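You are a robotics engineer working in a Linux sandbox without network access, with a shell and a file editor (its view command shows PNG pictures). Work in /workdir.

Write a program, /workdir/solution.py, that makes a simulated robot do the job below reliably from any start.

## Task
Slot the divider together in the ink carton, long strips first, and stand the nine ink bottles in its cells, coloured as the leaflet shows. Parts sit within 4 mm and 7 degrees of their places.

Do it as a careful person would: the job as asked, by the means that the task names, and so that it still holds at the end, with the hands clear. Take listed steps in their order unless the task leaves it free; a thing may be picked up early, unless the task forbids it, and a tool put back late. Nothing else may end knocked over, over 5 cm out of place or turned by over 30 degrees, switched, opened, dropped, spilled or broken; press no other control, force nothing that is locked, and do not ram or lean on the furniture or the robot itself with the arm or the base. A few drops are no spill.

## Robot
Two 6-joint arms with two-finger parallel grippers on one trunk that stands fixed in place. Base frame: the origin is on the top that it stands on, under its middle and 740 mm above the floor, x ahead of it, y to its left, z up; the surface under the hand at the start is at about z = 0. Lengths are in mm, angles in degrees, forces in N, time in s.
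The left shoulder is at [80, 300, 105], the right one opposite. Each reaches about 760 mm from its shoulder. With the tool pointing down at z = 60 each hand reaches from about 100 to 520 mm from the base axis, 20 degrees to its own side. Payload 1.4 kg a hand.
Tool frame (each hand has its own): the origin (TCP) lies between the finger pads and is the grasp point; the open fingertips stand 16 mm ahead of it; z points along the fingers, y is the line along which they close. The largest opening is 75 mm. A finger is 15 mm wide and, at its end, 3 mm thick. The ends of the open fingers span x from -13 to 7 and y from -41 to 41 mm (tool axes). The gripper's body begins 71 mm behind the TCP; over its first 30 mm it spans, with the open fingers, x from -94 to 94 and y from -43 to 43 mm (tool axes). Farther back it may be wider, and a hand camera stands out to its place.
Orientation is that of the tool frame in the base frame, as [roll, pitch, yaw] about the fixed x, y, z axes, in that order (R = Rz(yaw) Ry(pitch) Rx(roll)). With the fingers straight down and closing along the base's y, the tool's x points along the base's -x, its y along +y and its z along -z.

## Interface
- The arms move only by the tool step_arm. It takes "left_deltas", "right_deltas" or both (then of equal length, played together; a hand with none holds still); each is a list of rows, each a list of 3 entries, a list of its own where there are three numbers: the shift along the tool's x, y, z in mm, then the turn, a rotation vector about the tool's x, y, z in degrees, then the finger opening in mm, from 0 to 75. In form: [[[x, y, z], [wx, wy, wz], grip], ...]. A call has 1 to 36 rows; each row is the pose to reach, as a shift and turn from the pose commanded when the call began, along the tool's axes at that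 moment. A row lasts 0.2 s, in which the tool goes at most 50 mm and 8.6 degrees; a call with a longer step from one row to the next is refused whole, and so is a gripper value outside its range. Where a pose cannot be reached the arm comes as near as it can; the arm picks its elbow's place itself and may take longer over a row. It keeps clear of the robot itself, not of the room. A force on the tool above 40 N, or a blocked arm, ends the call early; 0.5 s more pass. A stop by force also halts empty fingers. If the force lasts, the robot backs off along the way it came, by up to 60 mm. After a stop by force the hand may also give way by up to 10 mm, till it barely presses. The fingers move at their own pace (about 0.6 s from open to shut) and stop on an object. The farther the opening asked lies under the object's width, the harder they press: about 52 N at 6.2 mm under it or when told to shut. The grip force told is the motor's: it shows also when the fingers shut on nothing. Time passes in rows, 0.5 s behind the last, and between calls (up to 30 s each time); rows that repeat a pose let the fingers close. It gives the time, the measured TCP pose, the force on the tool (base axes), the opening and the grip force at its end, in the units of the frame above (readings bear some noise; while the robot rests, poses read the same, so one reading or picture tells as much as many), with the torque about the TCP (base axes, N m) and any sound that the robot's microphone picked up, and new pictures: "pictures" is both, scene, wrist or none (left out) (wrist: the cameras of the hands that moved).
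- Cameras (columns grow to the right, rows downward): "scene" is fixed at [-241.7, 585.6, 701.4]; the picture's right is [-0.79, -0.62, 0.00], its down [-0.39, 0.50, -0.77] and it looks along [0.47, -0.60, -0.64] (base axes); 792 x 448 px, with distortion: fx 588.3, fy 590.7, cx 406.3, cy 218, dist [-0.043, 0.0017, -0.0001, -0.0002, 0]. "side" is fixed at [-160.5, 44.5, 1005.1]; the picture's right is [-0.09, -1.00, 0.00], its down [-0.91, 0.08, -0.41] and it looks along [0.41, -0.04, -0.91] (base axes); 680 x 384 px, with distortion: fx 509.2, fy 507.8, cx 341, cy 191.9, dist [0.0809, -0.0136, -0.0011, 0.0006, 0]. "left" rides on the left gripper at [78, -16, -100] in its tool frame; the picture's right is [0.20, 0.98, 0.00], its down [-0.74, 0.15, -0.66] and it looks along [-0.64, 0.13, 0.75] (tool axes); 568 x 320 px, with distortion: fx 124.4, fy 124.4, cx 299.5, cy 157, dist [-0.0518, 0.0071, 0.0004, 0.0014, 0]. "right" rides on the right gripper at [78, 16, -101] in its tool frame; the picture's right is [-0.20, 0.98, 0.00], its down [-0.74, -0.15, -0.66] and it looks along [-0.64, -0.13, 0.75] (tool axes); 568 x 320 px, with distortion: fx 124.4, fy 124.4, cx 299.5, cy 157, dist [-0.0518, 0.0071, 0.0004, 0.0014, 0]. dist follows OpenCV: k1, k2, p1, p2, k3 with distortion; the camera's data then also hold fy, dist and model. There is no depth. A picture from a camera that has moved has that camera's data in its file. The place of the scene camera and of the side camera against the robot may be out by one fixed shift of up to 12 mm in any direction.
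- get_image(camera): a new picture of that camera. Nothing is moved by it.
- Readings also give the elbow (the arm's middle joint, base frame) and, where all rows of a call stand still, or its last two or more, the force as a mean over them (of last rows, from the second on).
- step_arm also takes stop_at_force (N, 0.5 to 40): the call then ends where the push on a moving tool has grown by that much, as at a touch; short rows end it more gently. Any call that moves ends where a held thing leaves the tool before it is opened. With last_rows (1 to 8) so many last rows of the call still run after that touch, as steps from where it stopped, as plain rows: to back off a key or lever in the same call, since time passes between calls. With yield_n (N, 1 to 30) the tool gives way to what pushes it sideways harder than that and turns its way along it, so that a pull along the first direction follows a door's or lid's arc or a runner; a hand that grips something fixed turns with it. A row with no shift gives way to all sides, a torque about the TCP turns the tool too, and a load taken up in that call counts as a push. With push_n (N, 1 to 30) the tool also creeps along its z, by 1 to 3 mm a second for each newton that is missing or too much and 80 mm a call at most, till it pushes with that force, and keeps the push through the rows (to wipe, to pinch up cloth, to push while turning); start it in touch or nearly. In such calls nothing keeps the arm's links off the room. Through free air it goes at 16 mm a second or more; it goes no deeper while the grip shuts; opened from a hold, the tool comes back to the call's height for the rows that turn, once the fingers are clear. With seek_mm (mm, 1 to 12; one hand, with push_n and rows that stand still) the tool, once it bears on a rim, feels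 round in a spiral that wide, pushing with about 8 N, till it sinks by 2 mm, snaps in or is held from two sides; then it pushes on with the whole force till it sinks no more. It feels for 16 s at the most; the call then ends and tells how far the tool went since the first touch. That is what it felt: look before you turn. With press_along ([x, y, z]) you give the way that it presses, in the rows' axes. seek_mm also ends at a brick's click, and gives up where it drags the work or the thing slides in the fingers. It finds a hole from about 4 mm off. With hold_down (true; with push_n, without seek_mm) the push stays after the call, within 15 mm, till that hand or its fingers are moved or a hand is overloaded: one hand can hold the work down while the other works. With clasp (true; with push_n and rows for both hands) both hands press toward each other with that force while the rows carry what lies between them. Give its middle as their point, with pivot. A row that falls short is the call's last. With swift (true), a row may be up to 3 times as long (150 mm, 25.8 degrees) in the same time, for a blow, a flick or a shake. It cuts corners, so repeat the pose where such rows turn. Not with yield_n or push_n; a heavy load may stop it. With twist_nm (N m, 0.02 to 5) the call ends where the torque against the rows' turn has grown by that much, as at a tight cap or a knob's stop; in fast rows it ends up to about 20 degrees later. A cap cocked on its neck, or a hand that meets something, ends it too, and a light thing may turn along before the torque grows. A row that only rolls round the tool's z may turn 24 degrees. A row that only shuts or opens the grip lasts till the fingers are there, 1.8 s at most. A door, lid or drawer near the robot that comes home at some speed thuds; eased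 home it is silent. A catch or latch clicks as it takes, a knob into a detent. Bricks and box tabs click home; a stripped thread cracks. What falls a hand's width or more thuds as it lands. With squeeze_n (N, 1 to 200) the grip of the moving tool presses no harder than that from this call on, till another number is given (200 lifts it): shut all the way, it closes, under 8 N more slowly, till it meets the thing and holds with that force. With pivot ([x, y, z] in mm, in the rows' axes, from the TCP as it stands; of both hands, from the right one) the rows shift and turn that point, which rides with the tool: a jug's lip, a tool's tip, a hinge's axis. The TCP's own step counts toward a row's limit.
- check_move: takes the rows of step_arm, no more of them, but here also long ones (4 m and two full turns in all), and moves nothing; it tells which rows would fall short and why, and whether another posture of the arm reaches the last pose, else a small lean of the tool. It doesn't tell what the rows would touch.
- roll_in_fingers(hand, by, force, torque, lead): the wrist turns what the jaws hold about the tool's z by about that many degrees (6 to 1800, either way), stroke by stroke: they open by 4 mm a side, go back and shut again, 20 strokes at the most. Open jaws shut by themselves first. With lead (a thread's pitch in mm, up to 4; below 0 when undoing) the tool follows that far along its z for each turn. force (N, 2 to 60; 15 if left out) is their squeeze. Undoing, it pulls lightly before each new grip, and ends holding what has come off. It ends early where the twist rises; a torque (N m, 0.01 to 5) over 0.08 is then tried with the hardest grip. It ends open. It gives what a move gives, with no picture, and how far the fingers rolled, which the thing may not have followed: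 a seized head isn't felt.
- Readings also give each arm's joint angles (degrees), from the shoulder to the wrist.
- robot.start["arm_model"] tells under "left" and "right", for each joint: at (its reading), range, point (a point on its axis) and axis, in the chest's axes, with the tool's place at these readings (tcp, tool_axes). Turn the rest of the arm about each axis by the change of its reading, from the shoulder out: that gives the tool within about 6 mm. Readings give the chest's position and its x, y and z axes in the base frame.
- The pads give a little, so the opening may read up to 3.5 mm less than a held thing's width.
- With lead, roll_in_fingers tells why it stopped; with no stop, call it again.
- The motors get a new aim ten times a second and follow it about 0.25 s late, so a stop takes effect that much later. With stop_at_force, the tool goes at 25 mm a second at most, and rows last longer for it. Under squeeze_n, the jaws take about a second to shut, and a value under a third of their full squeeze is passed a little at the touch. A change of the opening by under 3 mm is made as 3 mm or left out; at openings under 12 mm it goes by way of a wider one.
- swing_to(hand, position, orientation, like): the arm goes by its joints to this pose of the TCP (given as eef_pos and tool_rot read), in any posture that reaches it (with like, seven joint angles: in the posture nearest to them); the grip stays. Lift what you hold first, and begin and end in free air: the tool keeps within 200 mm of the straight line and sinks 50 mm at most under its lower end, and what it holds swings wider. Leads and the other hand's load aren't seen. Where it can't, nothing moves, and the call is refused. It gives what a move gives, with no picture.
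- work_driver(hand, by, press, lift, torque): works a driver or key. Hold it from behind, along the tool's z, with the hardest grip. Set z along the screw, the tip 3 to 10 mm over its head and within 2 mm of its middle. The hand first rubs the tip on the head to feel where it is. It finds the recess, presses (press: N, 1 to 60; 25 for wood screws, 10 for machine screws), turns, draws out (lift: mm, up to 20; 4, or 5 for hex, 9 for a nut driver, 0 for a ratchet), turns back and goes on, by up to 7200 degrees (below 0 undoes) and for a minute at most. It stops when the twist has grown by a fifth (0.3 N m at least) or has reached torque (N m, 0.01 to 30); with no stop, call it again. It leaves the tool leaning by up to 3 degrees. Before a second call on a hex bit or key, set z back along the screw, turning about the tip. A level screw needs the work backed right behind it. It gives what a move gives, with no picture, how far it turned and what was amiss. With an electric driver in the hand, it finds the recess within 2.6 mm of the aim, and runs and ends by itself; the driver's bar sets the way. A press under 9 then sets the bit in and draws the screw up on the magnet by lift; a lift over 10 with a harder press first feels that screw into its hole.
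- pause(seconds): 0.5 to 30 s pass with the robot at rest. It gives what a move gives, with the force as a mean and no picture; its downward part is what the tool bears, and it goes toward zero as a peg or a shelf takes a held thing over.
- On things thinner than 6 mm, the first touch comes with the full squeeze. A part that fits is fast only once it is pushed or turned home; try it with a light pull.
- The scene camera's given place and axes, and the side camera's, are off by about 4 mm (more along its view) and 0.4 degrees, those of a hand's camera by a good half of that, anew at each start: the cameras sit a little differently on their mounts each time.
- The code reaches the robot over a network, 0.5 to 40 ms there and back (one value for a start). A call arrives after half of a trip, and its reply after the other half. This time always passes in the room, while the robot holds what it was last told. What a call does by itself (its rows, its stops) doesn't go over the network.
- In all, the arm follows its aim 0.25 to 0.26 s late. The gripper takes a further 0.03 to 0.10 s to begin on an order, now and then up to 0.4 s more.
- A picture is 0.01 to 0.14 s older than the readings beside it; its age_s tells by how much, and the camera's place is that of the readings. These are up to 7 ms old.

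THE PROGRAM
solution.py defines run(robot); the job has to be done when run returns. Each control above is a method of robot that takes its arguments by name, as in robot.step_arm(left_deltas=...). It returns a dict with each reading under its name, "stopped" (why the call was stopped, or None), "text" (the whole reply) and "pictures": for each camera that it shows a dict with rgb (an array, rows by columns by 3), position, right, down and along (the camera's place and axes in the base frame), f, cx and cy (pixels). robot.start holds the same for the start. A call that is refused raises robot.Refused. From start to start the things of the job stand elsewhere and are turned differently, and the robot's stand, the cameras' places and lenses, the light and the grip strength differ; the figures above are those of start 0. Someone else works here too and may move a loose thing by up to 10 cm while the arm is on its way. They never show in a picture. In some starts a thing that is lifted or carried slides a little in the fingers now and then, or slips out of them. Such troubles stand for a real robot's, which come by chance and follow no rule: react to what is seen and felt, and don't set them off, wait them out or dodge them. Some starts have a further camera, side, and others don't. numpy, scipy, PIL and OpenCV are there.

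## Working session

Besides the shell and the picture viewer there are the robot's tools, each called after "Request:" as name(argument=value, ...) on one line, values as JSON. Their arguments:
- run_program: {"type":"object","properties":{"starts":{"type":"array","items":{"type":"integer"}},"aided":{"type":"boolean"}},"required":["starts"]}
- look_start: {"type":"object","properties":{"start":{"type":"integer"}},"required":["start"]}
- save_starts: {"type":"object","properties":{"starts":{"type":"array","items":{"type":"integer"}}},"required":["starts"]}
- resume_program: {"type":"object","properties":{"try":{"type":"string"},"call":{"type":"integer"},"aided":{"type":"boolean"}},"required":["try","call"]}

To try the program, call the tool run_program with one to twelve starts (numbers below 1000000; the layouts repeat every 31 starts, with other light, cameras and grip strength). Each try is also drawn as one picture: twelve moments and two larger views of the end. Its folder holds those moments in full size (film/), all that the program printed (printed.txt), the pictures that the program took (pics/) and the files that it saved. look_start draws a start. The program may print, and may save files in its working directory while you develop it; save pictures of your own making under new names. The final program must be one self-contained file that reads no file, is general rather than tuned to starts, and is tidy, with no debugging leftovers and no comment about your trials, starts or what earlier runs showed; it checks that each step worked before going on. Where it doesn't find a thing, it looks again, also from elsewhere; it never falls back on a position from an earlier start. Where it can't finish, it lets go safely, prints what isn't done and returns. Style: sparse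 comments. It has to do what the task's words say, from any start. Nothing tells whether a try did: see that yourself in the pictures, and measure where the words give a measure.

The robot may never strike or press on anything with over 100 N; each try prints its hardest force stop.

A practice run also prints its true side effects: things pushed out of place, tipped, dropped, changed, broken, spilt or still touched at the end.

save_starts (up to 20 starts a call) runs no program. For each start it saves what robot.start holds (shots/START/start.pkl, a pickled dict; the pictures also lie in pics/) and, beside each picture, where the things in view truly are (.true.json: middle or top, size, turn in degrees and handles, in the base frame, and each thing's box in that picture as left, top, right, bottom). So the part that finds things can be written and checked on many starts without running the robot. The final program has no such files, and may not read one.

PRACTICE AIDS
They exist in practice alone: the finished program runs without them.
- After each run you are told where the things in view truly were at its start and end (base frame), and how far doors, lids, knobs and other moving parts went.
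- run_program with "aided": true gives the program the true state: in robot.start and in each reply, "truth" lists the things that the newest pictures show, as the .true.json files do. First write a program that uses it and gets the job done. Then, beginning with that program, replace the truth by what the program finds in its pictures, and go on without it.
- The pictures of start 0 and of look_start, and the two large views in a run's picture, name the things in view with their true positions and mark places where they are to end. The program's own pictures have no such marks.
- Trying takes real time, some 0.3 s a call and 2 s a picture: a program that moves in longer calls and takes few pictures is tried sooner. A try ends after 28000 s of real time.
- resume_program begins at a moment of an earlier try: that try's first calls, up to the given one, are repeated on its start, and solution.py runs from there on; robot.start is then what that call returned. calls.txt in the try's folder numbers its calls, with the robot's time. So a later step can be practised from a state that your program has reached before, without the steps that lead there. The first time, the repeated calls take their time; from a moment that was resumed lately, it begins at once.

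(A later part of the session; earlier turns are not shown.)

View /tmp/m.png

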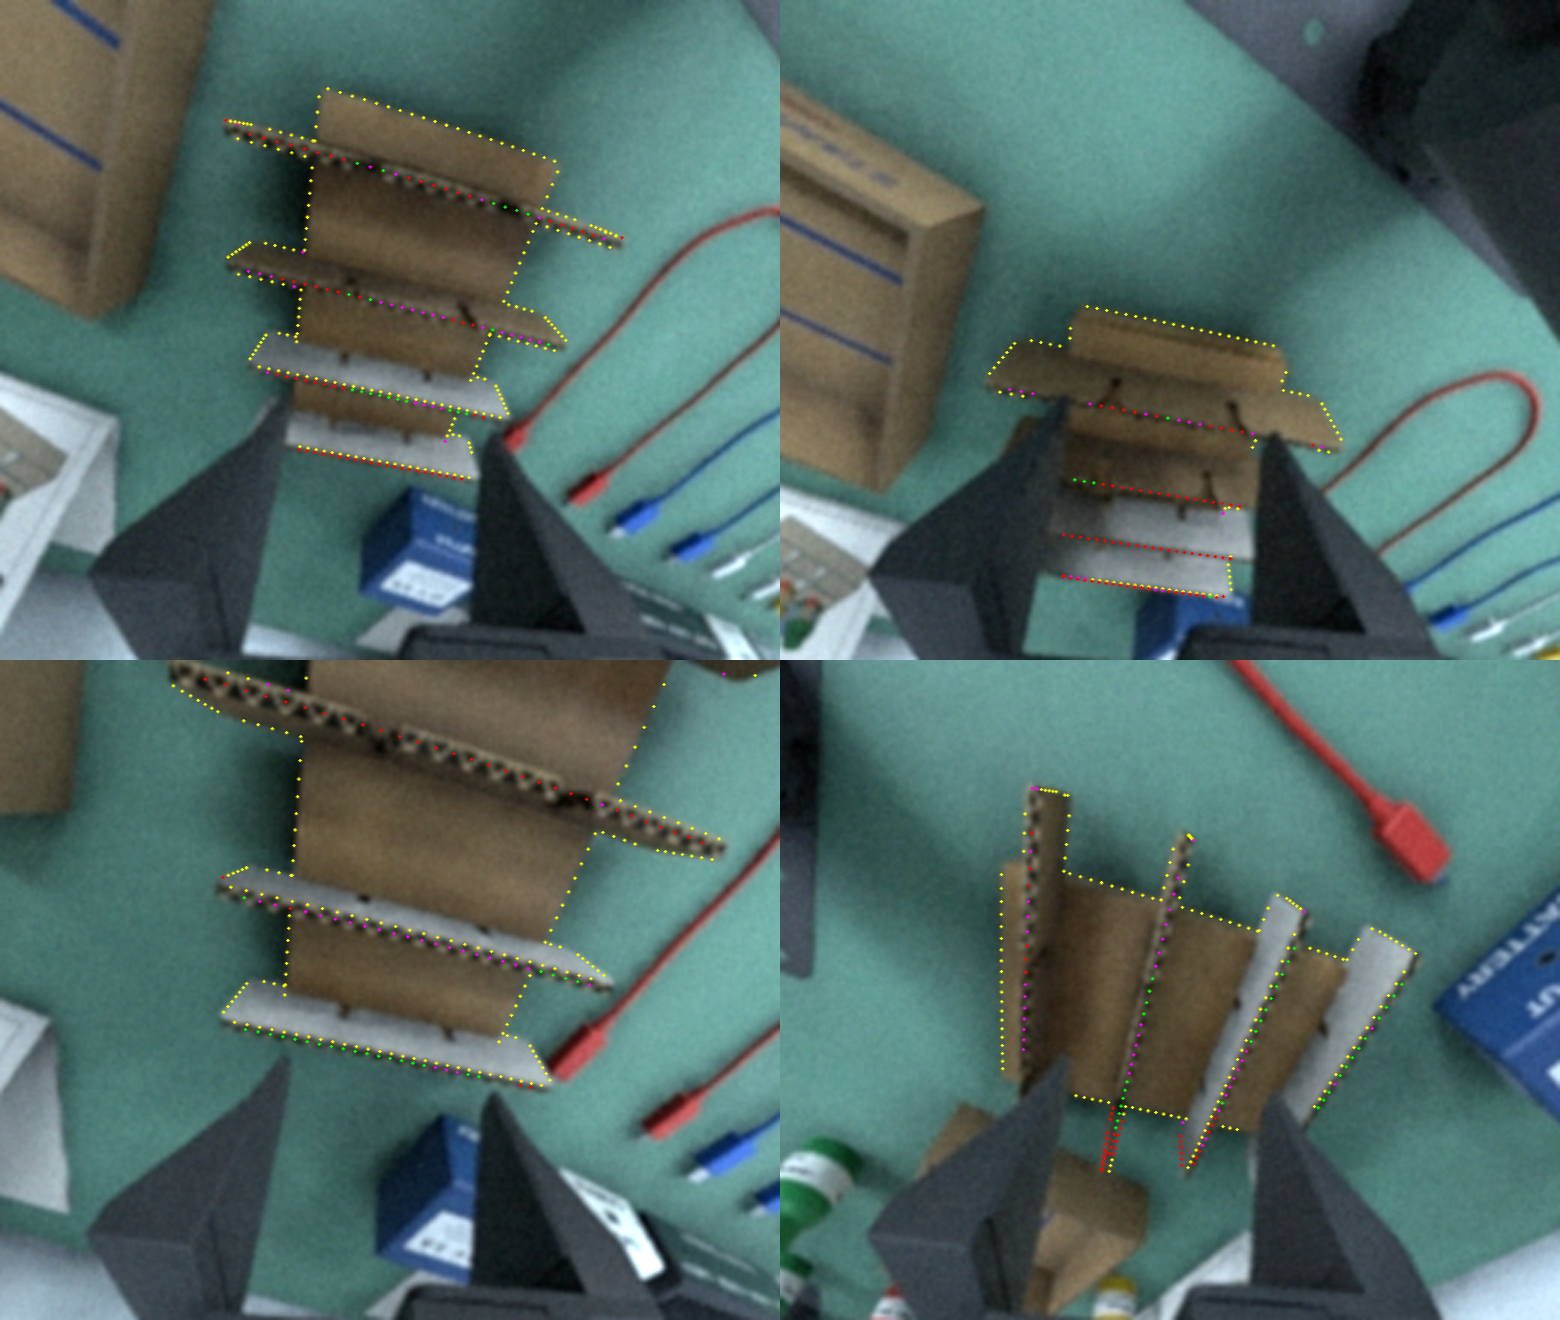

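```bash
cd /workdir/dev; ls -la . src; cat src/01_geom.py
```

```text
.:
total 17444
drwxr-xr-x 4 agent agent     4096 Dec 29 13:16 .
drwxr-xr-x 7 agent agent     4096 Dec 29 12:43 ..
-rw-r--r-- 1 agent agent 17797429 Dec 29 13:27 D.pkl
drwxr-xr-x 2 agent agent     4096 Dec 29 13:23 __pycache__
-rw-r--r-- 1 agent agent      334 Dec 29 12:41 common.py
-rw-r--r-- 1 agent agent     1574 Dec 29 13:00 exp.py
-rw-r--r-- 1 agent agent     1608 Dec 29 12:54 kin.py
-rw-r--r-- 1 agent agent     1545 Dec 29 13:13 lib.py
-rw-r--r-- 1 agent agent      390 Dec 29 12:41 mont.py
-rw-r--r-- 1 agent agent      830 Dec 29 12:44 show.py
drwxr-xr-x 2 agent agent     4096 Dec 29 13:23 src
-rw-r--r-- 1 agent agent      760 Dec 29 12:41 sum2.py
-rw-r--r-- 1 agent agent      681 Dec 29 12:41 tools_summary.py
-rw-r--r-- 1 agent agent     3208 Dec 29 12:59 vis0.py
-rw-r--r-- 1 agent agent      752 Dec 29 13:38 z.py
-rw-r--r-- 1 agent agent     1201 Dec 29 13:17 z2.py

src:
total 44
drwxr-xr-x 2 agent agent  4096 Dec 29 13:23 .
drwxr-xr-x 4 agent agent  4096 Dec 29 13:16 ..
-rw-r--r-- 1 agent agent  3791 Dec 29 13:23 01_geom.py
-rw-r--r-- 1 agent agent  5877 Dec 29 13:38 02_models.py
-rw-r--r-- 1 agent agent 14228 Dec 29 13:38 03_vision.py
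-rw-r--r-- 1 agent agent  6646 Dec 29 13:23 04_arm.py
"""Builds the divider in the ink carton and stands the nine bottles in it as the leaflet shows.

The fixed cameras give rough places. Every grasp and every insertion is then steered by fitting
models of the parts to the hand camera's picture. Units are mm and radians.
"""
import itertools
from collections import Counter, namedtuple

import cv2
import numpy as np
from scipy.ndimage import maximum_filter
from scipy.spatial import ConvexHull
from scipy.spatial.transform import Rotation

DEG = np.pi / 180
EX, EY, EZ = np.eye(3)

CARTON = np.array([163.0, 145.0, 50.0])
CARD = 4.0
CELL_PITCH = np.array([53.0, 47.0])
STRIP_LENGTH = {"long": 153.0, "short": 135.0}
STRIP_HEIGHT = 42.0
STAND = np.array([100.0, 170.0, 22.0])
STAND_SLOTS = [("long", -66.0), ("long", -22.0), ("short", 22.0), ("short", 66.0)]
SLOT_FLOOR = 12.0
BOTTLE_RADIUS, BOTTLE_HEIGHT, CAP_RADIUS = 20.0, 79.0, 14.0
LABEL = (17.5, 40.5)
SHEET = np.array([420.0, 297.0])
SHEET_LEAN = 27 * DEG
INKS = ("red", "green", "blue", "yellow")


class Failed(Exception):
    """A step did not work."""


# ---------------------------------------------------------------- geometry

def rotation(vector):
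    return cv2.Rodrigues(np.asarray(vector, float))[0]


def rotvec(matrix):
    return Rotation.from_matrix(matrix).as_rotvec()


def pose(shift=(0, 0, 0), turn=(0, 0, 0)):
    out = np.eye(4)
    out[:3, :3], out[:3, 3] = rotation(turn), shift
    return out


def on_table(x, y, yaw=0.0):
    return pose((x, y, 0), (0, 0, yaw))


def nudged(frame, twist):
    return frame @ pose(twist[:3], twist[3:])


def between(frame, other):
    """The shift and turn, in the first frame's axes, that lead to the other frame."""
    step = inverse(frame) @ other
    return np.r_[step[:3, 3], rotvec(step[:3, :3])]


def inverse(frame):
    out = np.eye(4)
    out[:3, :3] = frame[:3, :3].T
    out[:3, 3] = -frame[:3, :3].T @ frame[:3, 3]
    return out


def apply(frame, points):
    return np.asarray(points) @ frame[:3, :3].T + frame[:3, 3]


def unit(vectors):
    return vectors / np.maximum(np.linalg.norm(vectors, axis=-1, keepdims=True), 1e-9)


def yaw_of(frame):
    return np.arctan2(frame[1, 0], frame[0, 0])


def wrapped(angle, period=2 * np.pi):
    return (angle + period / 2) % period - period / 2


def grid(*axes):
    return np.stack(np.meshgrid(*axes, indexing="ij"), -1).reshape(-1, len(axes))


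# A convex solid is a set of planes (n, d) with n.p + d <= 0 inside.
Solid = namedtuple("Solid", "planes hue")


def hull(points, hue="pale"):
    planes = ConvexHull(np.asarray(points, float)).equations
    return Solid(planes[np.unique(planes.round(5), axis=0, return_index=True)[1]], hue)


def box(low, high, hue="card"):
    normals = np.vstack([np.eye(3), -np.eye(3)])
    return Solid(np.c_[normals, np.r_[-np.asarray(high, float), low]], hue)


def placed(solids, frame, grow=0.0):
    back = inverse(frame)
    return [Solid(s.planes @ back - [0, 0, 0, grow], s.hue) for s in solids]


def cast(eye, rays, solids):
    """First hit of each ray: its length in rays, the solid (-1 for none) and that solid's face."""
    shape, rays = rays.shape[:-1], rays.reshape(-1, 3)
    length, which, face = np.full(len(rays), np.inf), np.full(len(rays), -1), np.full(len(rays), -1)
    for i, solid in enumerate(solids):
        slope = rays @ solid.planes[:, :3].T
        slope[slope == 0] = 1e-12
        cross = -(solid.planes[:, :3] @ eye + solid.planes[:, 3]) / slope
        entries = np.where(slope < 0, cross, -np.inf)
        enter = entries.max(1)
        hit = (enter < np.where(slope > 0, cross, np.inf).min(1)) & (enter > 0) & (enter < length)
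        length[hit], which[hit], face[hit] = enter[hit], i, entries.argmax(1)[hit]
    return length.reshape(shape), which.reshape(shape), face.reshape(shape)
```

```bash
cd /workdir/dev; cat src/02_models.py; cat src/03_vision.py
```

```text
# ---------------------------------------------------------------- models of the things

OUTLINE, BRINK, FLUTES, STRIPE = range(4)
FINGER_LINES = [((7.7, 1.2, 13), (7.7, 5.8, -12)), ((7.7, 7.6, -18), (7.7, 18.9, -45)), ((-60, 3.3, -40), (-8, 0, 13))]
Edges = namedtuple("Edges", "points tangents spans kinds owners")


class Model:
    """Solids, and the lines on them that show in a picture."""

    def __init__(self):
        self.solids, self.lines = [], []

    def add_box(self, low, high, hue="card", axes=(), frame=np.eye(4), trim=3.0):
        low, high = np.array(low, float), np.array(high, float)
        self.solids += placed([box(low, high, hue)], frame)
        for axis in axes:
            for corner in itertools.product(*[(low[k],) if k == axis else (low[k], high[k]) for k in range(3)]):
                end = np.array(corner)
                end[axis] = high[axis]
                self.add_line(apply(frame, corner), apply(frame, end), OUTLINE, trim)

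    def add_line(self, start, end, kind, trim):
        length = np.linalg.norm(end - start)
        trim = min(trim, length / 2)
        count = int((length - 2 * trim) / 4.5) + 1
        for along in np.linspace(trim, length - trim, count):
            tangent = (end - start) / length
            self.lines.append((start + along * tangent, tangent, trim, kind, len(self.solids) - 1))

    def add_strip(self, size, frame):
        half = np.array([STRIP_LENGTH[size], CARD, STRIP_HEIGHT]) / 2
        if size == "long":
            self.add_box(-half, half, "card", (0, 2), frame, trim=6.0)
        else:
            self.add_box(-half, half - 0.2 * EZ, "pale", (0, 2), frame, trim=6.0)
            self.add_box(half * [-1, -1, 1] - 0.2 * EZ, half, "card", (), frame)
        self.add_line(apply(frame, half * [-1, 0, 1]), apply(frame, half * [1, 0, 1]), FLUTES, 10.0)

    def edges(self, eye):
        return Edges(*map(np.array, zip(*self.lines)))


def carton_model(strips=()):
    """The carton with the given (size, frame) strips in it; x is its long way."""
    model = Model()
    x, y, z = CARTON * [0.5, 0.5, 1]
    for turn, (reach, width) in enumerate([(x, y), (y, x)] * 2):
        side = pose(turn=turn * 90 * DEG * EZ)
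        model.add_box((reach - CARD, -width, 0), (reach, width, z), axes=(1,), frame=side, trim=5.0)
        model.add_line(*apply(side, [(reach - CARD - 0.3, s * (width - CARD), z) for s in (-1, 1)]), BRINK, 5.0)
    model.add_box((1 - x, 1 - y, 0), (x - 1, y - 1, CARD))
    for line in CELL_PITCH[1] * np.array([-0.5, 0.5]):
        model.add_line(np.array([8 - x, line, CARD + 0.9]), np.array([x - 8, line, CARD + 0.9]), STRIPE, 5.0)
    for size, frame in strips:
        model.add_strip(size, frame)
    return model


def slot_frame(slot):
    return pose((0, STAND_SLOTS[slot][1], SLOT_FLOOR + STRIP_HEIGHT / 2))


def stand_model(slots):
    model = Model()
    model.add_box(STAND * [-0.5, -0.5, 0], STAND * [0.5, 0.5, 1], axes=(0, 1))
    for slot in slots:
        model.add_strip(STAND_SLOTS[slot][0], slot_frame(slot))
    return model


def strip_model(size):
    model = Model()
    model.add_strip(size, np.eye(4))
    return model


def ring(radius, z, count=16):
    angles = np.arange(count) * 2 * np.pi / count
    return np.c_[radius * np.cos(angles), radius * np.sin(angles), np.full(count, z)]


class BottleModel:
    """An ink bottle; its origin is the middle of its foot."""

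    SHOULDER = [(20.0, 44.0), (19.3, 49.5), (17.3, 55.0), (14.0, 60.0)]

    def __init__(self, ink):
        r = BOTTLE_RADIUS
        self.solids = [hull(np.vstack([ring(*step) for step in steps]), hue) for steps, hue in [
            ([(r, 0), (r, LABEL[0])], ink),
            ([(r, LABEL[0]), (r, LABEL[1])], "pale"),
            ([(r, LABEL[1])] + self.SHOULDER, ink),
            ([(CAP_RADIUS, 60), (CAP_RADIUS, BOTTLE_HEIGHT)], ink)]]

    def edges(self, eye):
        lines = []
        facing = np.arctan2(eye[1], eye[0])
        for radius, z, owner, reach in [(BOTTLE_RADIUS, 0, 0, 75), (BOTTLE_RADIUS, LABEL[0], 0, 66),
                                        (BOTTLE_RADIUS, LABEL[1], 2, 75), (CAP_RADIUS, BOTTLE_HEIGHT, 3, 180)]:
            for a in facing + np.linspace(-reach, reach, 15) * DEG:
                out = np.array([np.cos(a), np.sin(a), 0])
                lines.append((radius * out + z * EZ, np.cross(EZ, out), 1.5, OUTLINE, owner))
        profile = [(BOTTLE_RADIUS, z, 0.0, 0) for z in (3, 7, 11, 15)]
        profile += [(CAP_RADIUS, z, 0.0, 3) for z in (65, 69, 73, 77)]
        profile += [(BOTTLE_RADIUS, 42.5, 0.0, 2), (19.8, 46.5, 0.12, 2), (19.3, 49.5, 0.24, 2), (18.5, 52, 0.36, 2)]
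        for radius, z, slope, owner in profile:
            cosine = (radius - slope * (eye[2] - z)) / max(np.hypot(eye[0], eye[1]), 1.0)
            if abs(cosine) < 0.9:
                for a in facing + np.array([-1, 1]) * np.arccos(cosine):
                    out = np.array([np.cos(a), np.sin(a), 0])
                    lines.append((radius * out + z * EZ, unit(EZ - slope * out), 1.5, OUTLINE, owner))
        return Edges(*map(np.array, zip(*lines)))


def hand_solids(opening):
    """Fingers and gripper body in the tool frame."""
    finger = np.array([(x, y, z) for x, z, thick in [(7, 16, 3), (-5, 16, 3), (7, -55, 24), (7, -70, 24),
                                                      (-90, -55, 24), (-90, -70, 24)] for y in (0, thick)], float)
    fingers = [hull((finger + [0, opening / 2, 0]) * [1, side, 1]) for side in (-1, 1)]
    return fingers + [box((-95, -43, -90), (8, 43, -64), "pale")]



def finger_model(opening):
    """The fingers' outlines as the hand's own camera sees them, in the tool frame."""
    model = Model()
    for side in (-1, 1):
        for line in FINGER_LINES:
            model.add_line(*((np.array(line) + [0, opening / 2, 0]) * [1, side, 1])[::side], BRINK, 2.0)
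    return model

# ---------------------------------------------------------------- vision

# Hues as log(R/G) and log(B/G).
HUES = {"table": (-0.38, -0.10), "card": (0.14, -0.26), "pale": (-0.03, 0.0), "line": (-0.5, 0.6),
        "red": (1.2, 0.0), "green": (-0.95, -0.47), "blue": (-0.62, 0.68), "yellow": (0.14, -1.4)}
LUMA = np.array([0.299, 0.587, 0.114])
CHROMA = np.array([[1.0, -0.2], [-1.0, -0.2], [0.0, 0.4]])
Fit = namedtuple("Fit", "frame information support count")


class View:
    """One picture with its lens, its given place and how well each pixel matches each hue."""

    def __init__(self, picture):
        self.rgb = np.asarray(picture["rgb"], np.float32)
        self.focal = np.array([picture["f"], picture.get("fy", picture["f"])])
        self.centre = np.array([picture["cx"], picture["cy"]]) - 0.5
        self.dist = np.asarray(picture.get("dist", np.zeros(5)), float)
        self.frame = np.eye(4)
        axes = np.array([picture["right"], picture["down"], picture["along"]]).T
        self.frame[:3, :3], self.frame[:3, 3] = Rotation.from_matrix(axes).as_matrix(), picture["position"]
        self.in_front = []
        self._maps = {}
        logs = np.log(cv2.GaussianBlur(self.rgb, (0, 0), 0.8) + 4)
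        chroma = logs[..., [0, 2]] - logs[..., [1]]
        table = np.linalg.norm(chroma - HUES["table"], axis=-1) < 0.17
        self.cast, self.level = np.zeros(2), np.median(logs)
        if table.mean() > 0.03:
            self.cast, self.level = np.median(chroma[table], 0) - HUES["table"], np.median(logs[table])
        self.chroma, self.light = (chroma - self.cast).astype(np.float32), logs.mean(-1)

    def match(self, hue):
        if hue not in self._maps:
            self._maps[hue] = np.clip(self._match(hue), 0, 1).astype(np.float32)
        return self._maps[hue]

    def _match(self, hue):
        a, b = self.chroma[..., 0], self.chroma[..., 1]
        if hue == "line":
            return (b - a + 0.3) / 0.4
        if hue == "paper":
            return self.match("pale") * np.clip((self.light - self.level) / 0.35, 0, 1)
        if hue == "print":
            return 1 - self.match("paper") - self.match("table")
        if hue == "ink":
            return np.max([self.match(ink) for ink in INKS], 0)
        aim = np.array(HUES[hue])
        if hue in INKS:
            base = np.array(HUES["table" if hue == "green" else "card" if hue == "yellow" else "pale"])
            way = aim - base
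            along = ((a - base[0]) * way[0] + (b - base[1]) * way[1]) / (way @ way)
            across = abs((a - base[0]) * way[1] - (b - base[1]) * way[0]) / (way @ way)
            return np.clip((along - 0.25) / 0.3, 0, 1) * np.clip(2 - across / np.maximum(0.28 * along, 0.01), 0, 1)
        if hue == "card":
            a, b = a - np.clip(a - aim[0], 0, 0.15), b - np.clip(b - aim[1], -0.25, 0)
        return 1.7 - np.hypot(a - aim[0], b - aim[1]) / 0.13

    def project(self, points):
        """Pixels of points given in the camera's frame; far off for those that it cannot see."""
        depth = points[..., 2]
        x, y = points[..., 0] / np.maximum(depth, 1e-3), points[..., 1] / np.maximum(depth, 1e-3)
        k1, k2, p1, p2, k3 = self.dist
        limit = 1.5 * np.sum((np.array(self.rgb.shape[1::-1]) * 0.6 / self.focal) ** 2)
        r = np.minimum(x * x + y * y, limit)
        gain = 1 + r * (k1 + r * (k2 + r * k3))
        pixels = np.stack([x * gain + 2 * p1 * x * y + p2 * (r + 2 * x * x),
                           y * gain + p1 * (r + 2 * y * y) + 2 * p2 * x * y], -1) * self.focal + self.centre
        return np.where((r < limit)[..., None], pixels, -1e4)

    def inside(self, pixels, margin=0):
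        height, width = self.rgb.shape[:2]
        return ((pixels >= margin) & (pixels <= np.array([width, height]) - 1 - margin)).all(-1)

    def read(self, image, pixels):
        flat = pixels.reshape(-1, 2).astype(np.float32)
        padded = np.zeros((-(-len(flat) // 1024) * 1024 + 1024, 2), np.float32)
        padded[:len(flat)] = flat
        out = cv2.remap(image, padded.reshape(-1, 1024, 2), None, cv2.INTER_LINEAR)
        return out.reshape((-1,) + image.shape[2:])[:len(flat)].reshape(pixels.shape[:-1] + image.shape[2:])

    def visible(self, points):
        """Whether points in the camera's frame are in the picture and clear of known things in front."""
        return self.inside(self.project(points), 1) & (cast(np.zeros(3), points, self.in_front)[0] > 1)


def swatches(model, eye, fineness=18):
    """Points on and just round a model as the eye sees it, grouped by the hue that they should show."""
    anchors = model.edges(eye).points
    middle = (anchors.min(0) + anchors.max(0)) / 2
    radius = np.linalg.norm(anchors - middle, axis=1).max() * 1.15 + 10
    forward = unit(middle - eye)
    across = unit(np.cross(forward, [0.6, 0.8, 0.0] if abs(forward[2]) > 0.9 else EZ))
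    steps = grid(*[np.linspace(-radius, radius, 2 * fineness)] * 2)
    rays = middle - eye + steps[:, :1] * across + steps[:, 1:] * np.cross(forward, across)
    length, which, _ = cast(eye, rays, model.solids)
    halo = cast(eye, rays, placed(model.solids, np.eye(4), 10.0))[0]
    rim = (which < 0) & np.isfinite(halo)
    groups = {"table": eye + rays[rim] * halo[rim, None]}
    hues = np.array([s.hue for s in model.solids] + [""])[which]
    for hue in sorted(set(hues) - {""}):
        groups[hue] = eye + rays[hues == hue] * length[hues == hue, None]
    stripes = anchors[model.edges(eye).kinds == STRIPE]
    stripes = stripes[cast(eye, stripes - eye, model.solids)[0] > 0.995]
    if len(stripes) > 20:
        groups["line"] = stripes[::2]
    return groups


def scores(view, groups, frame, shifts):
    """Mean match of the groups for each shift along the table; hidden points count as unsure."""
    to_camera = inverse(view.frame)
    moves = (np.c_[shifts, np.zeros(len(shifts))] @ to_camera[:3, :3].T).astype(np.float32)
    total, weight = np.zeros(len(shifts)), 0.0
    for hue, points in groups.items():
        points = apply(to_camera @ frame, points).astype(np.float32)
        share = 0.4 if hue in ("line", "pale") else 1.0
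        clear = cast(np.zeros(3), points, view.in_front)[0] > 1
        pixels = view.project(points[clear] + moves[:, None])
        match = np.where(view.inside(pixels), view.read(view.match(hue), pixels), 0.4)
        total += share * (match.sum(1) + 0.4 * np.sum(~clear)) / max(len(points), 1)
        weight += share
    return total / weight


def search(view, sample, frame, reach, swing, step=6.0):
    """Best place for a thing on the table near a guess; sample(eye) gives its swatches."""
    x, y, yaw, best = frame[0, 3], frame[1, 3], yaw_of(frame), 0.0
    turn = 10 * DEG
    for _ in range(3):
        count = np.ceil(np.broadcast_to(reach, 2) / step)
        shifts = grid(*[np.arange(-n, n + 1) * step for n in count])
        options = []
        for angle in yaw + np.arange(-round(swing / turn), round(swing / turn) + 1) * turn:
            trial = on_table(x, y, angle)
            score = scores(view, sample(apply(inverse(trial), view.frame[:3, 3])), trial, shifts)
            options.append((score.max(), angle, *(shifts[score.argmax()] + [x, y])))
        best, yaw, x, y = max(options)
        reach, step, swing, turn = step * 1.2, step / 2.5, min(swing, turn * 0.8), turn / 2.5
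    return on_table(x, y, yaw), best


def blobs(view, hue, z, size, least, most):
    """Places over the table, at height z, where a hue fills a patch of the given size."""
    xs, ys = np.arange(-120, 740, 5.0), np.arange(-860, 620, 5.0)
    points = np.c_[grid(xs, ys), np.full(len(xs) * len(ys), z)]
    plan = view.read(view.match(hue), view.project(apply(inverse(view.frame), points))).reshape(len(xs), len(ys))
    plan = cv2.GaussianBlur(plan, (0, 0), size / 15)
    peaks = np.flatnonzero((plan == maximum_filter(plan, int(size / 5) + 3)) & (plan > least))
    return points[peaks[np.argsort(-plan.flat[peaks])[:most]], :2]


Marks = namedtuple("Marks", "points pixels normals strides kinds hues scales")


def sort_edges(view, model, frame):
    """The model's edge points that show, each with its kind and its normal in the picture.

    An outline parts its owner's hue from another one, and its normal points away from the owner.
    """
    eye = inverse(frame)[:3, 3]
    points, tangents, spans, kinds, owners = model.edges(eye)
    seen = apply(frame, points)
    pixels = view.project(seen)
    sideways = unit(np.cross(points - eye, tangents))
    along = view.project(apply(frame, points + tangents)) - pixels
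    normals = unit(along)[:, ::-1] * [-1, 1]
    scale = np.sum((view.project(apply(frame, points + sideways)) - pixels) * normals, -1)
    scale = np.where(abs(scale) < 1e-3, 1e-3, scale)
    probes = points[:, None] + (sideways / scale[:, None])[:, None] * np.array([-2.2, -0.5, 0.5, 2.2])[:, None]
    which = cast(eye, probes - eye, model.solids)[1]
    names = np.array([s.hue for s in model.solids] + [""])
    hues, own = names[owners], names[which] == names[owners][:, None]
    outline = (own[:, 1] != own[:, 2]) & (own[:, 0] == own[:, 1]) & (own[:, 2] == own[:, 3])
    keep = np.choose(kinds, [outline, own.all(1), np.linalg.norm(along, axis=1) > 0.45,
                             (which == owners[:, None]).all(1)])
    keep &= (cast(eye, points - eye, model.solids)[0] > 0.992) & view.visible(seen) & view.inside(pixels, 3)
    normals = np.where(((kinds == BRINK) | own[:, 2])[:, None], -normals, normals)
    strides = unit(along) * np.clip(np.linalg.norm(along, axis=1) * spans, 1.0, 11.0)[:, None]
    return Marks(*[a[keep] for a in (points, pixels, normals, strides, kinds, hues, abs(scale))])


def find_edges(view, marks, reach):
    """How far along its normal each edge truly lies, in pixels, and the weight of that finding."""
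    steps = np.arange(-reach - 5, reach + 5.01, 0.5)
    ramp = np.linspace(-1, 1, 15)
    trend = np.linalg.qr(np.vander(ramp, 3))[0]
    places = (marks.pixels[:, None, None] + steps[:, None, None] * marks.normals[:, None, None]
              + ramp[:, None] * marks.strides[:, None, None])
    patch = view.read(view.rgb, places) / np.exp(view.level)
    response, gate = np.zeros((len(places), len(steps))), np.ones((len(places), len(steps)))

    def smoothed(values, sigma, shift=0.0):
        kernel = np.exp(-0.5 * ((steps[:, None] + shift - steps) / sigma) ** 2)
        return np.einsum("ts,ns...->nt...", kernel / kernel.sum(1, keepdims=True), values)

    # The cameras blur colour more than brightness, so each edge is placed by one of the two alone.
    light, tint = patch @ LUMA, patch.mean(2) @ CHROMA
    darkening = -np.gradient(smoothed(light.mean(2), 0.5), 0.5, axis=1)
    way = unit(smoothed(tint, 1.0, 3.0) - smoothed(tint, 1.0, -3.0))
    change = np.sum(np.gradient(smoothed(tint, 1.0), 0.5, axis=1) * way, -1)
    for hue in set(marks.hues):
        rows = np.flatnonzero((marks.hues == hue) & (marks.kinds <= BRINK))
        if not len(rows):
            continue
        match = view.read(view.match(hue), places[rows]).mean(2) if hue else np.ones((len(rows), len(steps)))
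        inner, outer = smoothed(match, 0.7, -2.5), smoothed(match, 0.7, 2.5)
        outline = marks.kinds[rows, None] == OUTLINE
        response[rows] = np.where(outline & (hue != "pale"), change[rows] / 0.04, darkening[rows] / 0.09)
        gate[rows] = np.clip(np.where(outline, inner - outer, smoothed(match, 0.7, 1.0)) * 2.5, 0, 1)
    rows = marks.kinds == STRIPE
    blue = patch[rows].mean(2) @ [-1, 0, 1]
    response[rows] = (smoothed(blue, 0.7) - np.maximum(smoothed(blue, 0.7, -3), smoothed(blue, 0.7, 3)) * (reach > 3)
                      - smoothed(blue, 3.0) * (reach <= 3)) / 0.2
    for row in np.flatnonzero(marks.kinds == FLUTES):
        shades = np.log(light[row] + 0.25)
        ripple = (shades - shades @ trend @ trend.T).var(1)
        energy = np.sqrt(smoothed(ripple[None], max(marks.scales[row] * 1.2, 0.8))[0])
        response[row] = (energy - np.percentile(energy, 25)) / 0.07
    window = np.exp(-0.5 * (steps / (1.5 * reach)) ** 2) * (abs(steps) <= reach)
    peak, rows = (response * gate * window).argmax(1).clip(3, len(steps) - 4), np.arange(len(places))
    strength = (response * gate)[rows, peak]
    peak += np.stack([response[rows, peak + k] for k in range(-2, 3)]).argmax(0) - 2
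    left, top, right = (response[rows, peak + k] for k in (-1, 0, 1))
    offsets = steps[peak] + 0.25 * np.clip((left - right) / np.minimum(left + right - 2 * top, -1e-6), -2, 2)
    found = (strength > 0.22) & (top >= np.maximum(left, right)) & (abs(offsets) < reach)
    return offsets, np.clip(strength, 0, 1) ** 2 * found * np.array([1.0, 1.0, 0.5, 2.0])[marks.kinds]


def fit(view, model, guess, spread, start=None, reaches=(7, 5, 3, 2, 1.5, 1.5)):
    """Refines a thing's frame, as the camera has it, by the edges in the picture.

    spread is the covariance of the guess, in the thing's axes.
    """
    prior, frame = np.linalg.inv(spread), guess if start is None else start
    information, support, count = np.zeros((6, 6)), 0.0, 0
    probe = np.diag([0.1] * 3 + [0.001] * 3)
    for reach in reaches:
        marks = sort_edges(view, model, frame)
        if len(marks.points) < 8:
            return Fit(frame, np.zeros((6, 6)), 0.0, 0)
        offsets, weights = find_edges(view, marks, reach)
        slopes = np.stack([np.sum((view.project(apply(nudged(frame, d), marks.points)) - marks.pixels)
                                  * marks.normals, -1) / d.sum() for d in probe], -1)
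        step, away = np.zeros(6), between(guess, frame)
        for tolerance in np.array([3, 2, 1.5, 1, 1, 1]) * max(reach / 4, 0.5):
            trust = weights / (1 + ((offsets - slopes @ step) / tolerance) ** 2) ** 2 / max(reach / 3, 0.5) ** 2
            information = slopes.T @ (slopes * trust[:, None])
            step = np.linalg.solve(information + prior, slopes.T @ (trust * offsets) - prior @ away)
        frame = nudged(frame, step)
        good, sure = (weights > 0) & (abs(offsets - slopes @ step) < 0.8), marks.kinds != BRINK
        support, count = good[sure if sure.any() else ~sure].mean(), int(good.sum())
    return Fit(frame, information, support, count)
```

```bash
cd /workdir/dev; cat src/04_arm.py; cat lib.py common.py z.py
```

```text
# ---------------------------------------------------------------- arms

FRICTION = np.array([0.3, 0.95, 0.8, 0.6, 0.7, 0.65]) * 0.75 * DEG


class Stopped(Failed):
    """A move ended early."""


def grip_frame(azimuth, tilt):
    """Tool axes with the camera behind, facing the azimuth, and the fingers swung forward by tilt."""
    return pose(turn=azimuth * EZ) @ pose(turn=(0, np.pi - tilt, 0))


class Arm:
    """One arm: its kinematics, and moves that allow for the friction in its joints."""

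    def __init__(self, robot, name):
        self.robot, self.name = robot, name
        model, chest = robot.start["arm_model"][name], np.array(robot.start["chest position"]) * EZ
        self.real = np.linalg.norm(model["axis"], axis=1) > 0.5
        self.zero, self.limits = (np.radians(model[key])[self.real] for key in ("at", "range"))
        self.points = np.array(model["point"])[self.real] + chest
        self.axes = unit(np.array(model["axis"])[self.real])
        self.tcp = pose(np.array(model["tcp"]) + chest, rotvec(np.array(model["tool_axes"]).T))
        self.mount = inverse(self.read_pose(robot.start)) @ View(robot.start["pictures"][name]).frame
        self.note(robot.start)
        self.grip, self.aim, self.aimed, self.sag = self.opening, None, None, np.zeros(6)

    def links(self, joints):
        """How each link has moved from the model's posture, for any number of postures."""
        angles = (np.asarray(joints) - self.zero)[..., None, None]
        cross = np.cross(np.eye(3), self.axes[:, None])
        moves = np.zeros(angles.shape[:-2] + (4, 4))
        moves[..., :3, :3] = np.eye(3) + np.sin(angles) * cross + (1 - np.cos(angles)) * (cross @ cross)
        moves[..., :3, 3] = self.points - (moves[..., :3, :3] @ self.points[..., None])[..., 0]
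        moves[..., 3, 3] = 1
        for k in range(1, 6):
            moves[..., k, :, :] = moves[..., k - 1, :, :] @ moves[..., k, :, :]
        return moves

    def tool(self, joints):
        return self.links(joints)[..., 5, :, :] @ self.tcp

    def solve(self, goals, seed=None):
        """Joint angles for tool frames, and how far each is from a joint's stop (below 0 if out of reach)."""
        shape, goals = np.shape(goals)[:-2], np.reshape(goals, (-1, 4, 4))
        joints = np.tile(np.radians([0.0, 10, 100, 60, 90, 0]), (len(goals), 1))
        away = goals[:, :2, 3] - 45 * goals[:, :2, 0] - 165 * goals[:, :2, 2] - self.points[0, :2]
        joints[:, 0] = np.arctan2(away[:, 1], away[:, 0]) * self.axes[0, 2]
        if seed is not None:
            joints[:] = seed
        for _ in range(14):
            links = self.links(joints)
            tool = links[:, 5] @ self.tcp
            error = np.c_[goals[:, :3, 3] - tool[:, :3, 3], rotvec(goals[:, :3, :3] @ tool[:, :3, :3].swapaxes(1, 2))]
            miss = (abs(error) * [1, 1, 1, 200, 200, 200]).max(1)
            if miss.max() < 0.002:
                break
            axes = (links[..., :3, :3] @ self.axes[..., None])[..., 0]
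            levers = tool[:, None, :3, 3] - (links[..., :3, :3] @ self.points[..., None])[..., 0] - links[..., :3, 3]
            slopes = np.concatenate([np.cross(axes, levers), axes], -1).swapaxes(1, 2)
            step = np.linalg.solve(slopes + 1e-9 * np.eye(6), error[..., None])[..., 0]
            step /= np.maximum(abs(step[:, :5]).max(1, keepdims=True) / 0.5, 1)
            joints = np.clip(joints + step, *(self.limits + [-0.1, 0.1]).T)
        return joints.reshape(shape + (6,)), np.where(miss < 0.1, self.room(joints), -1.0).reshape(shape)

    def room(self, joints):
        """The least angle left to a stop or to a stretched elbow."""
        low, high = self.limits.T
        return np.minimum(joints - np.maximum(low, [-9, -9, 22 * DEG, -9, -9, -9]), high - joints).min(-1)

    def read_pose(self, reply):
        turn = Rotation.from_euler("xyz", reply[self.name + "_tool_rot"], degrees=True)
        return pose(reply[self.name + "_eef_pos"], turn.as_rotvec())

    def note(self, reply):
        rough = np.radians(reply[self.name + "_joint angles"])[self.real]
        self.joints = self.solve(self.read_pose(reply), rough)[0]
        self.opening = reply[self.name + "_grip_width"]

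    def swing(self, joints):
        frame = self.tool(joints)
        angles = Rotation.from_matrix(frame[:3, :3]).as_euler("xyz", degrees=True)
        reply = self.robot.swing_to(hand=self.name, position=frame[:3, 3].tolist(), orientation=angles.tolist())
        self.aim, self.aimed, self.sag = np.array(joints), frame, np.zeros(6)
        self.note(reply)

    def send(self, aims, **options):
        for first in range(0, len(aims), 22):
            frames = self.tool(aims[first:first + 22])
            steps = [between(self.aimed, frame) for frame in frames]
            rows = [[step[:3].tolist(), np.degrees(step[3:]).tolist(), float(self.grip)] for step in steps]
            reply = self.robot.step_arm(**{self.name + "_deltas": rows}, pictures="none", **options)
            self.aim, self.aimed = aims[first:first + 22][-1], frames[-1]
            self.note(reply)
            if reply["stopped"]:
                self.swing(self.joints)
                raise Stopped(reply["stopped"])

    def follow(self, path, pace, free=True, **options):
        """Goes through the postures at no more than pace mm a row, leading each joint by its friction."""
        path = np.vstack([self.joints, path])
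        dense = np.vstack([np.linspace(a, b, 12, endpoint=False) for a, b in zip(path, path[1:])] + [path[-1:]])
        frames = self.tool(dense)
        steps = np.array([between(a, b) for a, b in zip(frames, frames[1:])])
        rows = np.maximum(np.linalg.norm(steps[:, :3], axis=1) / pace, np.linalg.norm(steps[:, 3:], axis=1) / (5 * DEG))
        rows = np.r_[0, np.cumsum(rows + 1e-9)]
        speeds = np.ones(int(np.ceil(rows[-1])))
        if len(speeds) > 2:
            speeds = np.r_[0.4, speeds, 0.4]
        at = np.cumsum(speeds) / speeds.sum() * rows[-1]
        goals = np.stack([np.interp(at, rows, angles) for angles in dense.T], -1)
        aims, way, last = [], np.zeros(6), self.joints
        for goal in goals:
            moved = abs(goal - last) > 0.07 * DEG
            way, last = np.where(moved, np.sign(goal - last), way), np.where(moved, goal, last)
            aims.append(goal + self.sag + way * FRICTION)
        self.send(np.array(aims), **options)
        if free:
            self.sag = np.where(way != 0, self.aim - self.joints - way * FRICTION, self.sag)

    def set_grip(self, opening, **options):
        self.grip = opening
        self.send(np.array([self.aim] * 3), **options)
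import glob,sys
SRC='\n'.join(open(f).read().rstrip('\n')+'\n' for f in sorted(glob.glob('/workdir/dev/src/[0-9]*.py')))
open('/tmp/built.py','w').write(SRC)
exec(compile(SRC,'/tmp/built.py','exec'),globals())
np.set_printoptions(suppress=True,linewidth=200,precision=2)
def overlay(view,items,crop=(170,0,430,220),s=3,title=''):
    x0,y0,x1,y1=crop
    im=view.rgb[y0:y1,x0:x1,::-1]; im=np.clip(im*min(3,220/np.percentile(im,99.5)),0,255).astype(np.uint8)
    im=cv2.resize(im,None,fx=s,fy=s,interpolation=cv2.INTER_CUBIC)
    for model,frame in items:
        mk=sort_edges(view,model,frame)
        if not len(mk.points): continue
        o,w=find_edges(view,mk,1.5)
        for u,k,oo,ww in zip(mk.pixels,mk.kinds,o,w):
            c=(0,0,255) if ww==0 else (255,0,255) if abs(oo)>0.8 else [(0,255,255),(255,255,0),(0,255,0),(255,255,255)][k]
            cv2.circle(im,(int(((u[0]-x0+.5)*s-.5)*16),int(((u[1]-y0+.5)*s-.5)*16)),16,c,-1,cv2.LINE_AA,4)
    cv2.putText(im,title,(3,14),0,0.5,(255,255,255),1)
    return im
def sheet(ims,n,path='/tmp/m.png'):
    ims=list(ims); H=max(i.shape[0] for i in ims);W=max(i.shape[1] for i in ims)
    ims=[np.pad(i,((0,H-i.shape[0]),(0,W-i.shape[1]),(0,0))) for i in ims]
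    while len(ims)%n: ims.append(ims[0]*0)
    cv2.imwrite(path,np.vstack([np.hstack(ims[i:i+n]) for i in range(0,len(ims),n)]))
def pose_of(r,h):
    T=np.eye(4); T[:3,:3]=Rotation.from_euler('xyz',r[h+'_tool_rot'],degrees=True).as_matrix(); T[:3,3]=r[h+'_eef_pos']; return T
def show6(v): return np.r_[v[:3],np.degrees(v[3:])]
import pickle, json, numpy as np, glob, os, cv2
def load(s):
    d=pickle.load(open(f'/workdir/shots/{s}/start.pkl','rb'))
    th={}
    for f in glob.glob(f'/workdir/shots/{s}/pics/*.true.json'):
        for t in json.load(open(f))['things']:
            th[(t['name'],tuple(t['centre']))]=t
    return d,[th[k] for k in sorted(th)]
from lib import *
from common import load
import types,os
S=sorted(int(x) for x in os.listdir('../shots'))
M=finger_model(75)
for h in ('left','right'):
    X=[];G=[];sup=[];ims=[]
    for s in S:
        d,t=load(s); a=Arm(types.SimpleNamespace(start=d),h); v=View(d['pictures'][h])
        f=fit(v,M,inverse(a.mount),np.diag([2.5,2.5,2.5,.001,.001,.001])**2,reaches=(4,3,2,1.5)); X.append(inverse(f.frame)[:3,3]); G.append(a.mount[:3,3]); sup.append(f.support)
        ims.append(overlay(v,[(M,f.frame)],(200,120,400,230),4))
    X=np.array(X); print(X.mean(0),np.mean(G,0),X.std(0),np.sort(sup)[:10]); print(X[[1,9,14,2,23,13]]-np.mean(G,0))
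    if h=='left': I=[ims[i] for i in np.argsort(sup)[:2]]
sheet(I+[ims[i] for i in np.argsort(sup)[:2]],2)
```

```bash
cd /workdir/dev; sed -i 's/\[1, side, 1\])\[::side\], BRINK/[1, side, 1])[::-side], BRINK/' src/02_models.py; time python3 z.py
```

```text
[  77.65  -16.4  -100.47] [  78.05  -16.06 -100.22] [2.2  1.24 2.14] [0.44 0.48 0.61 0.63 0.65 0.65 0.67 0.67 0.67 0.67]
[[ 1.36  1.24 -1.57]
 [-2.08 -0.37  1.81]
 [-0.93  0.33 -0.9 ]
 [-1.25 -1.31 -1.08]
 [ 0.06 -0.51 -0.23]
 [-1.21 -0.39  0.92]]
[  77.99   16.5  -100.55] [  78.1    16.22 -100.94] [1.99 1.39 2.05] [0.76 0.78 0.78 0.78 0.83 0.83 0.87 0.87 0.87 0.87]
[[-2.62 -3.21  2.94]
 [-1.15 -0.34 -1.53]
 [-2.11 -1.37  2.59]
 [ 3.48 -0.55 -2.46]
 [ 3.34  0.23  0.52]
 [-0.11  1.18 -1.58]]
real	0m6.652s
user	0m5.696s
sys	0m0.602s
```

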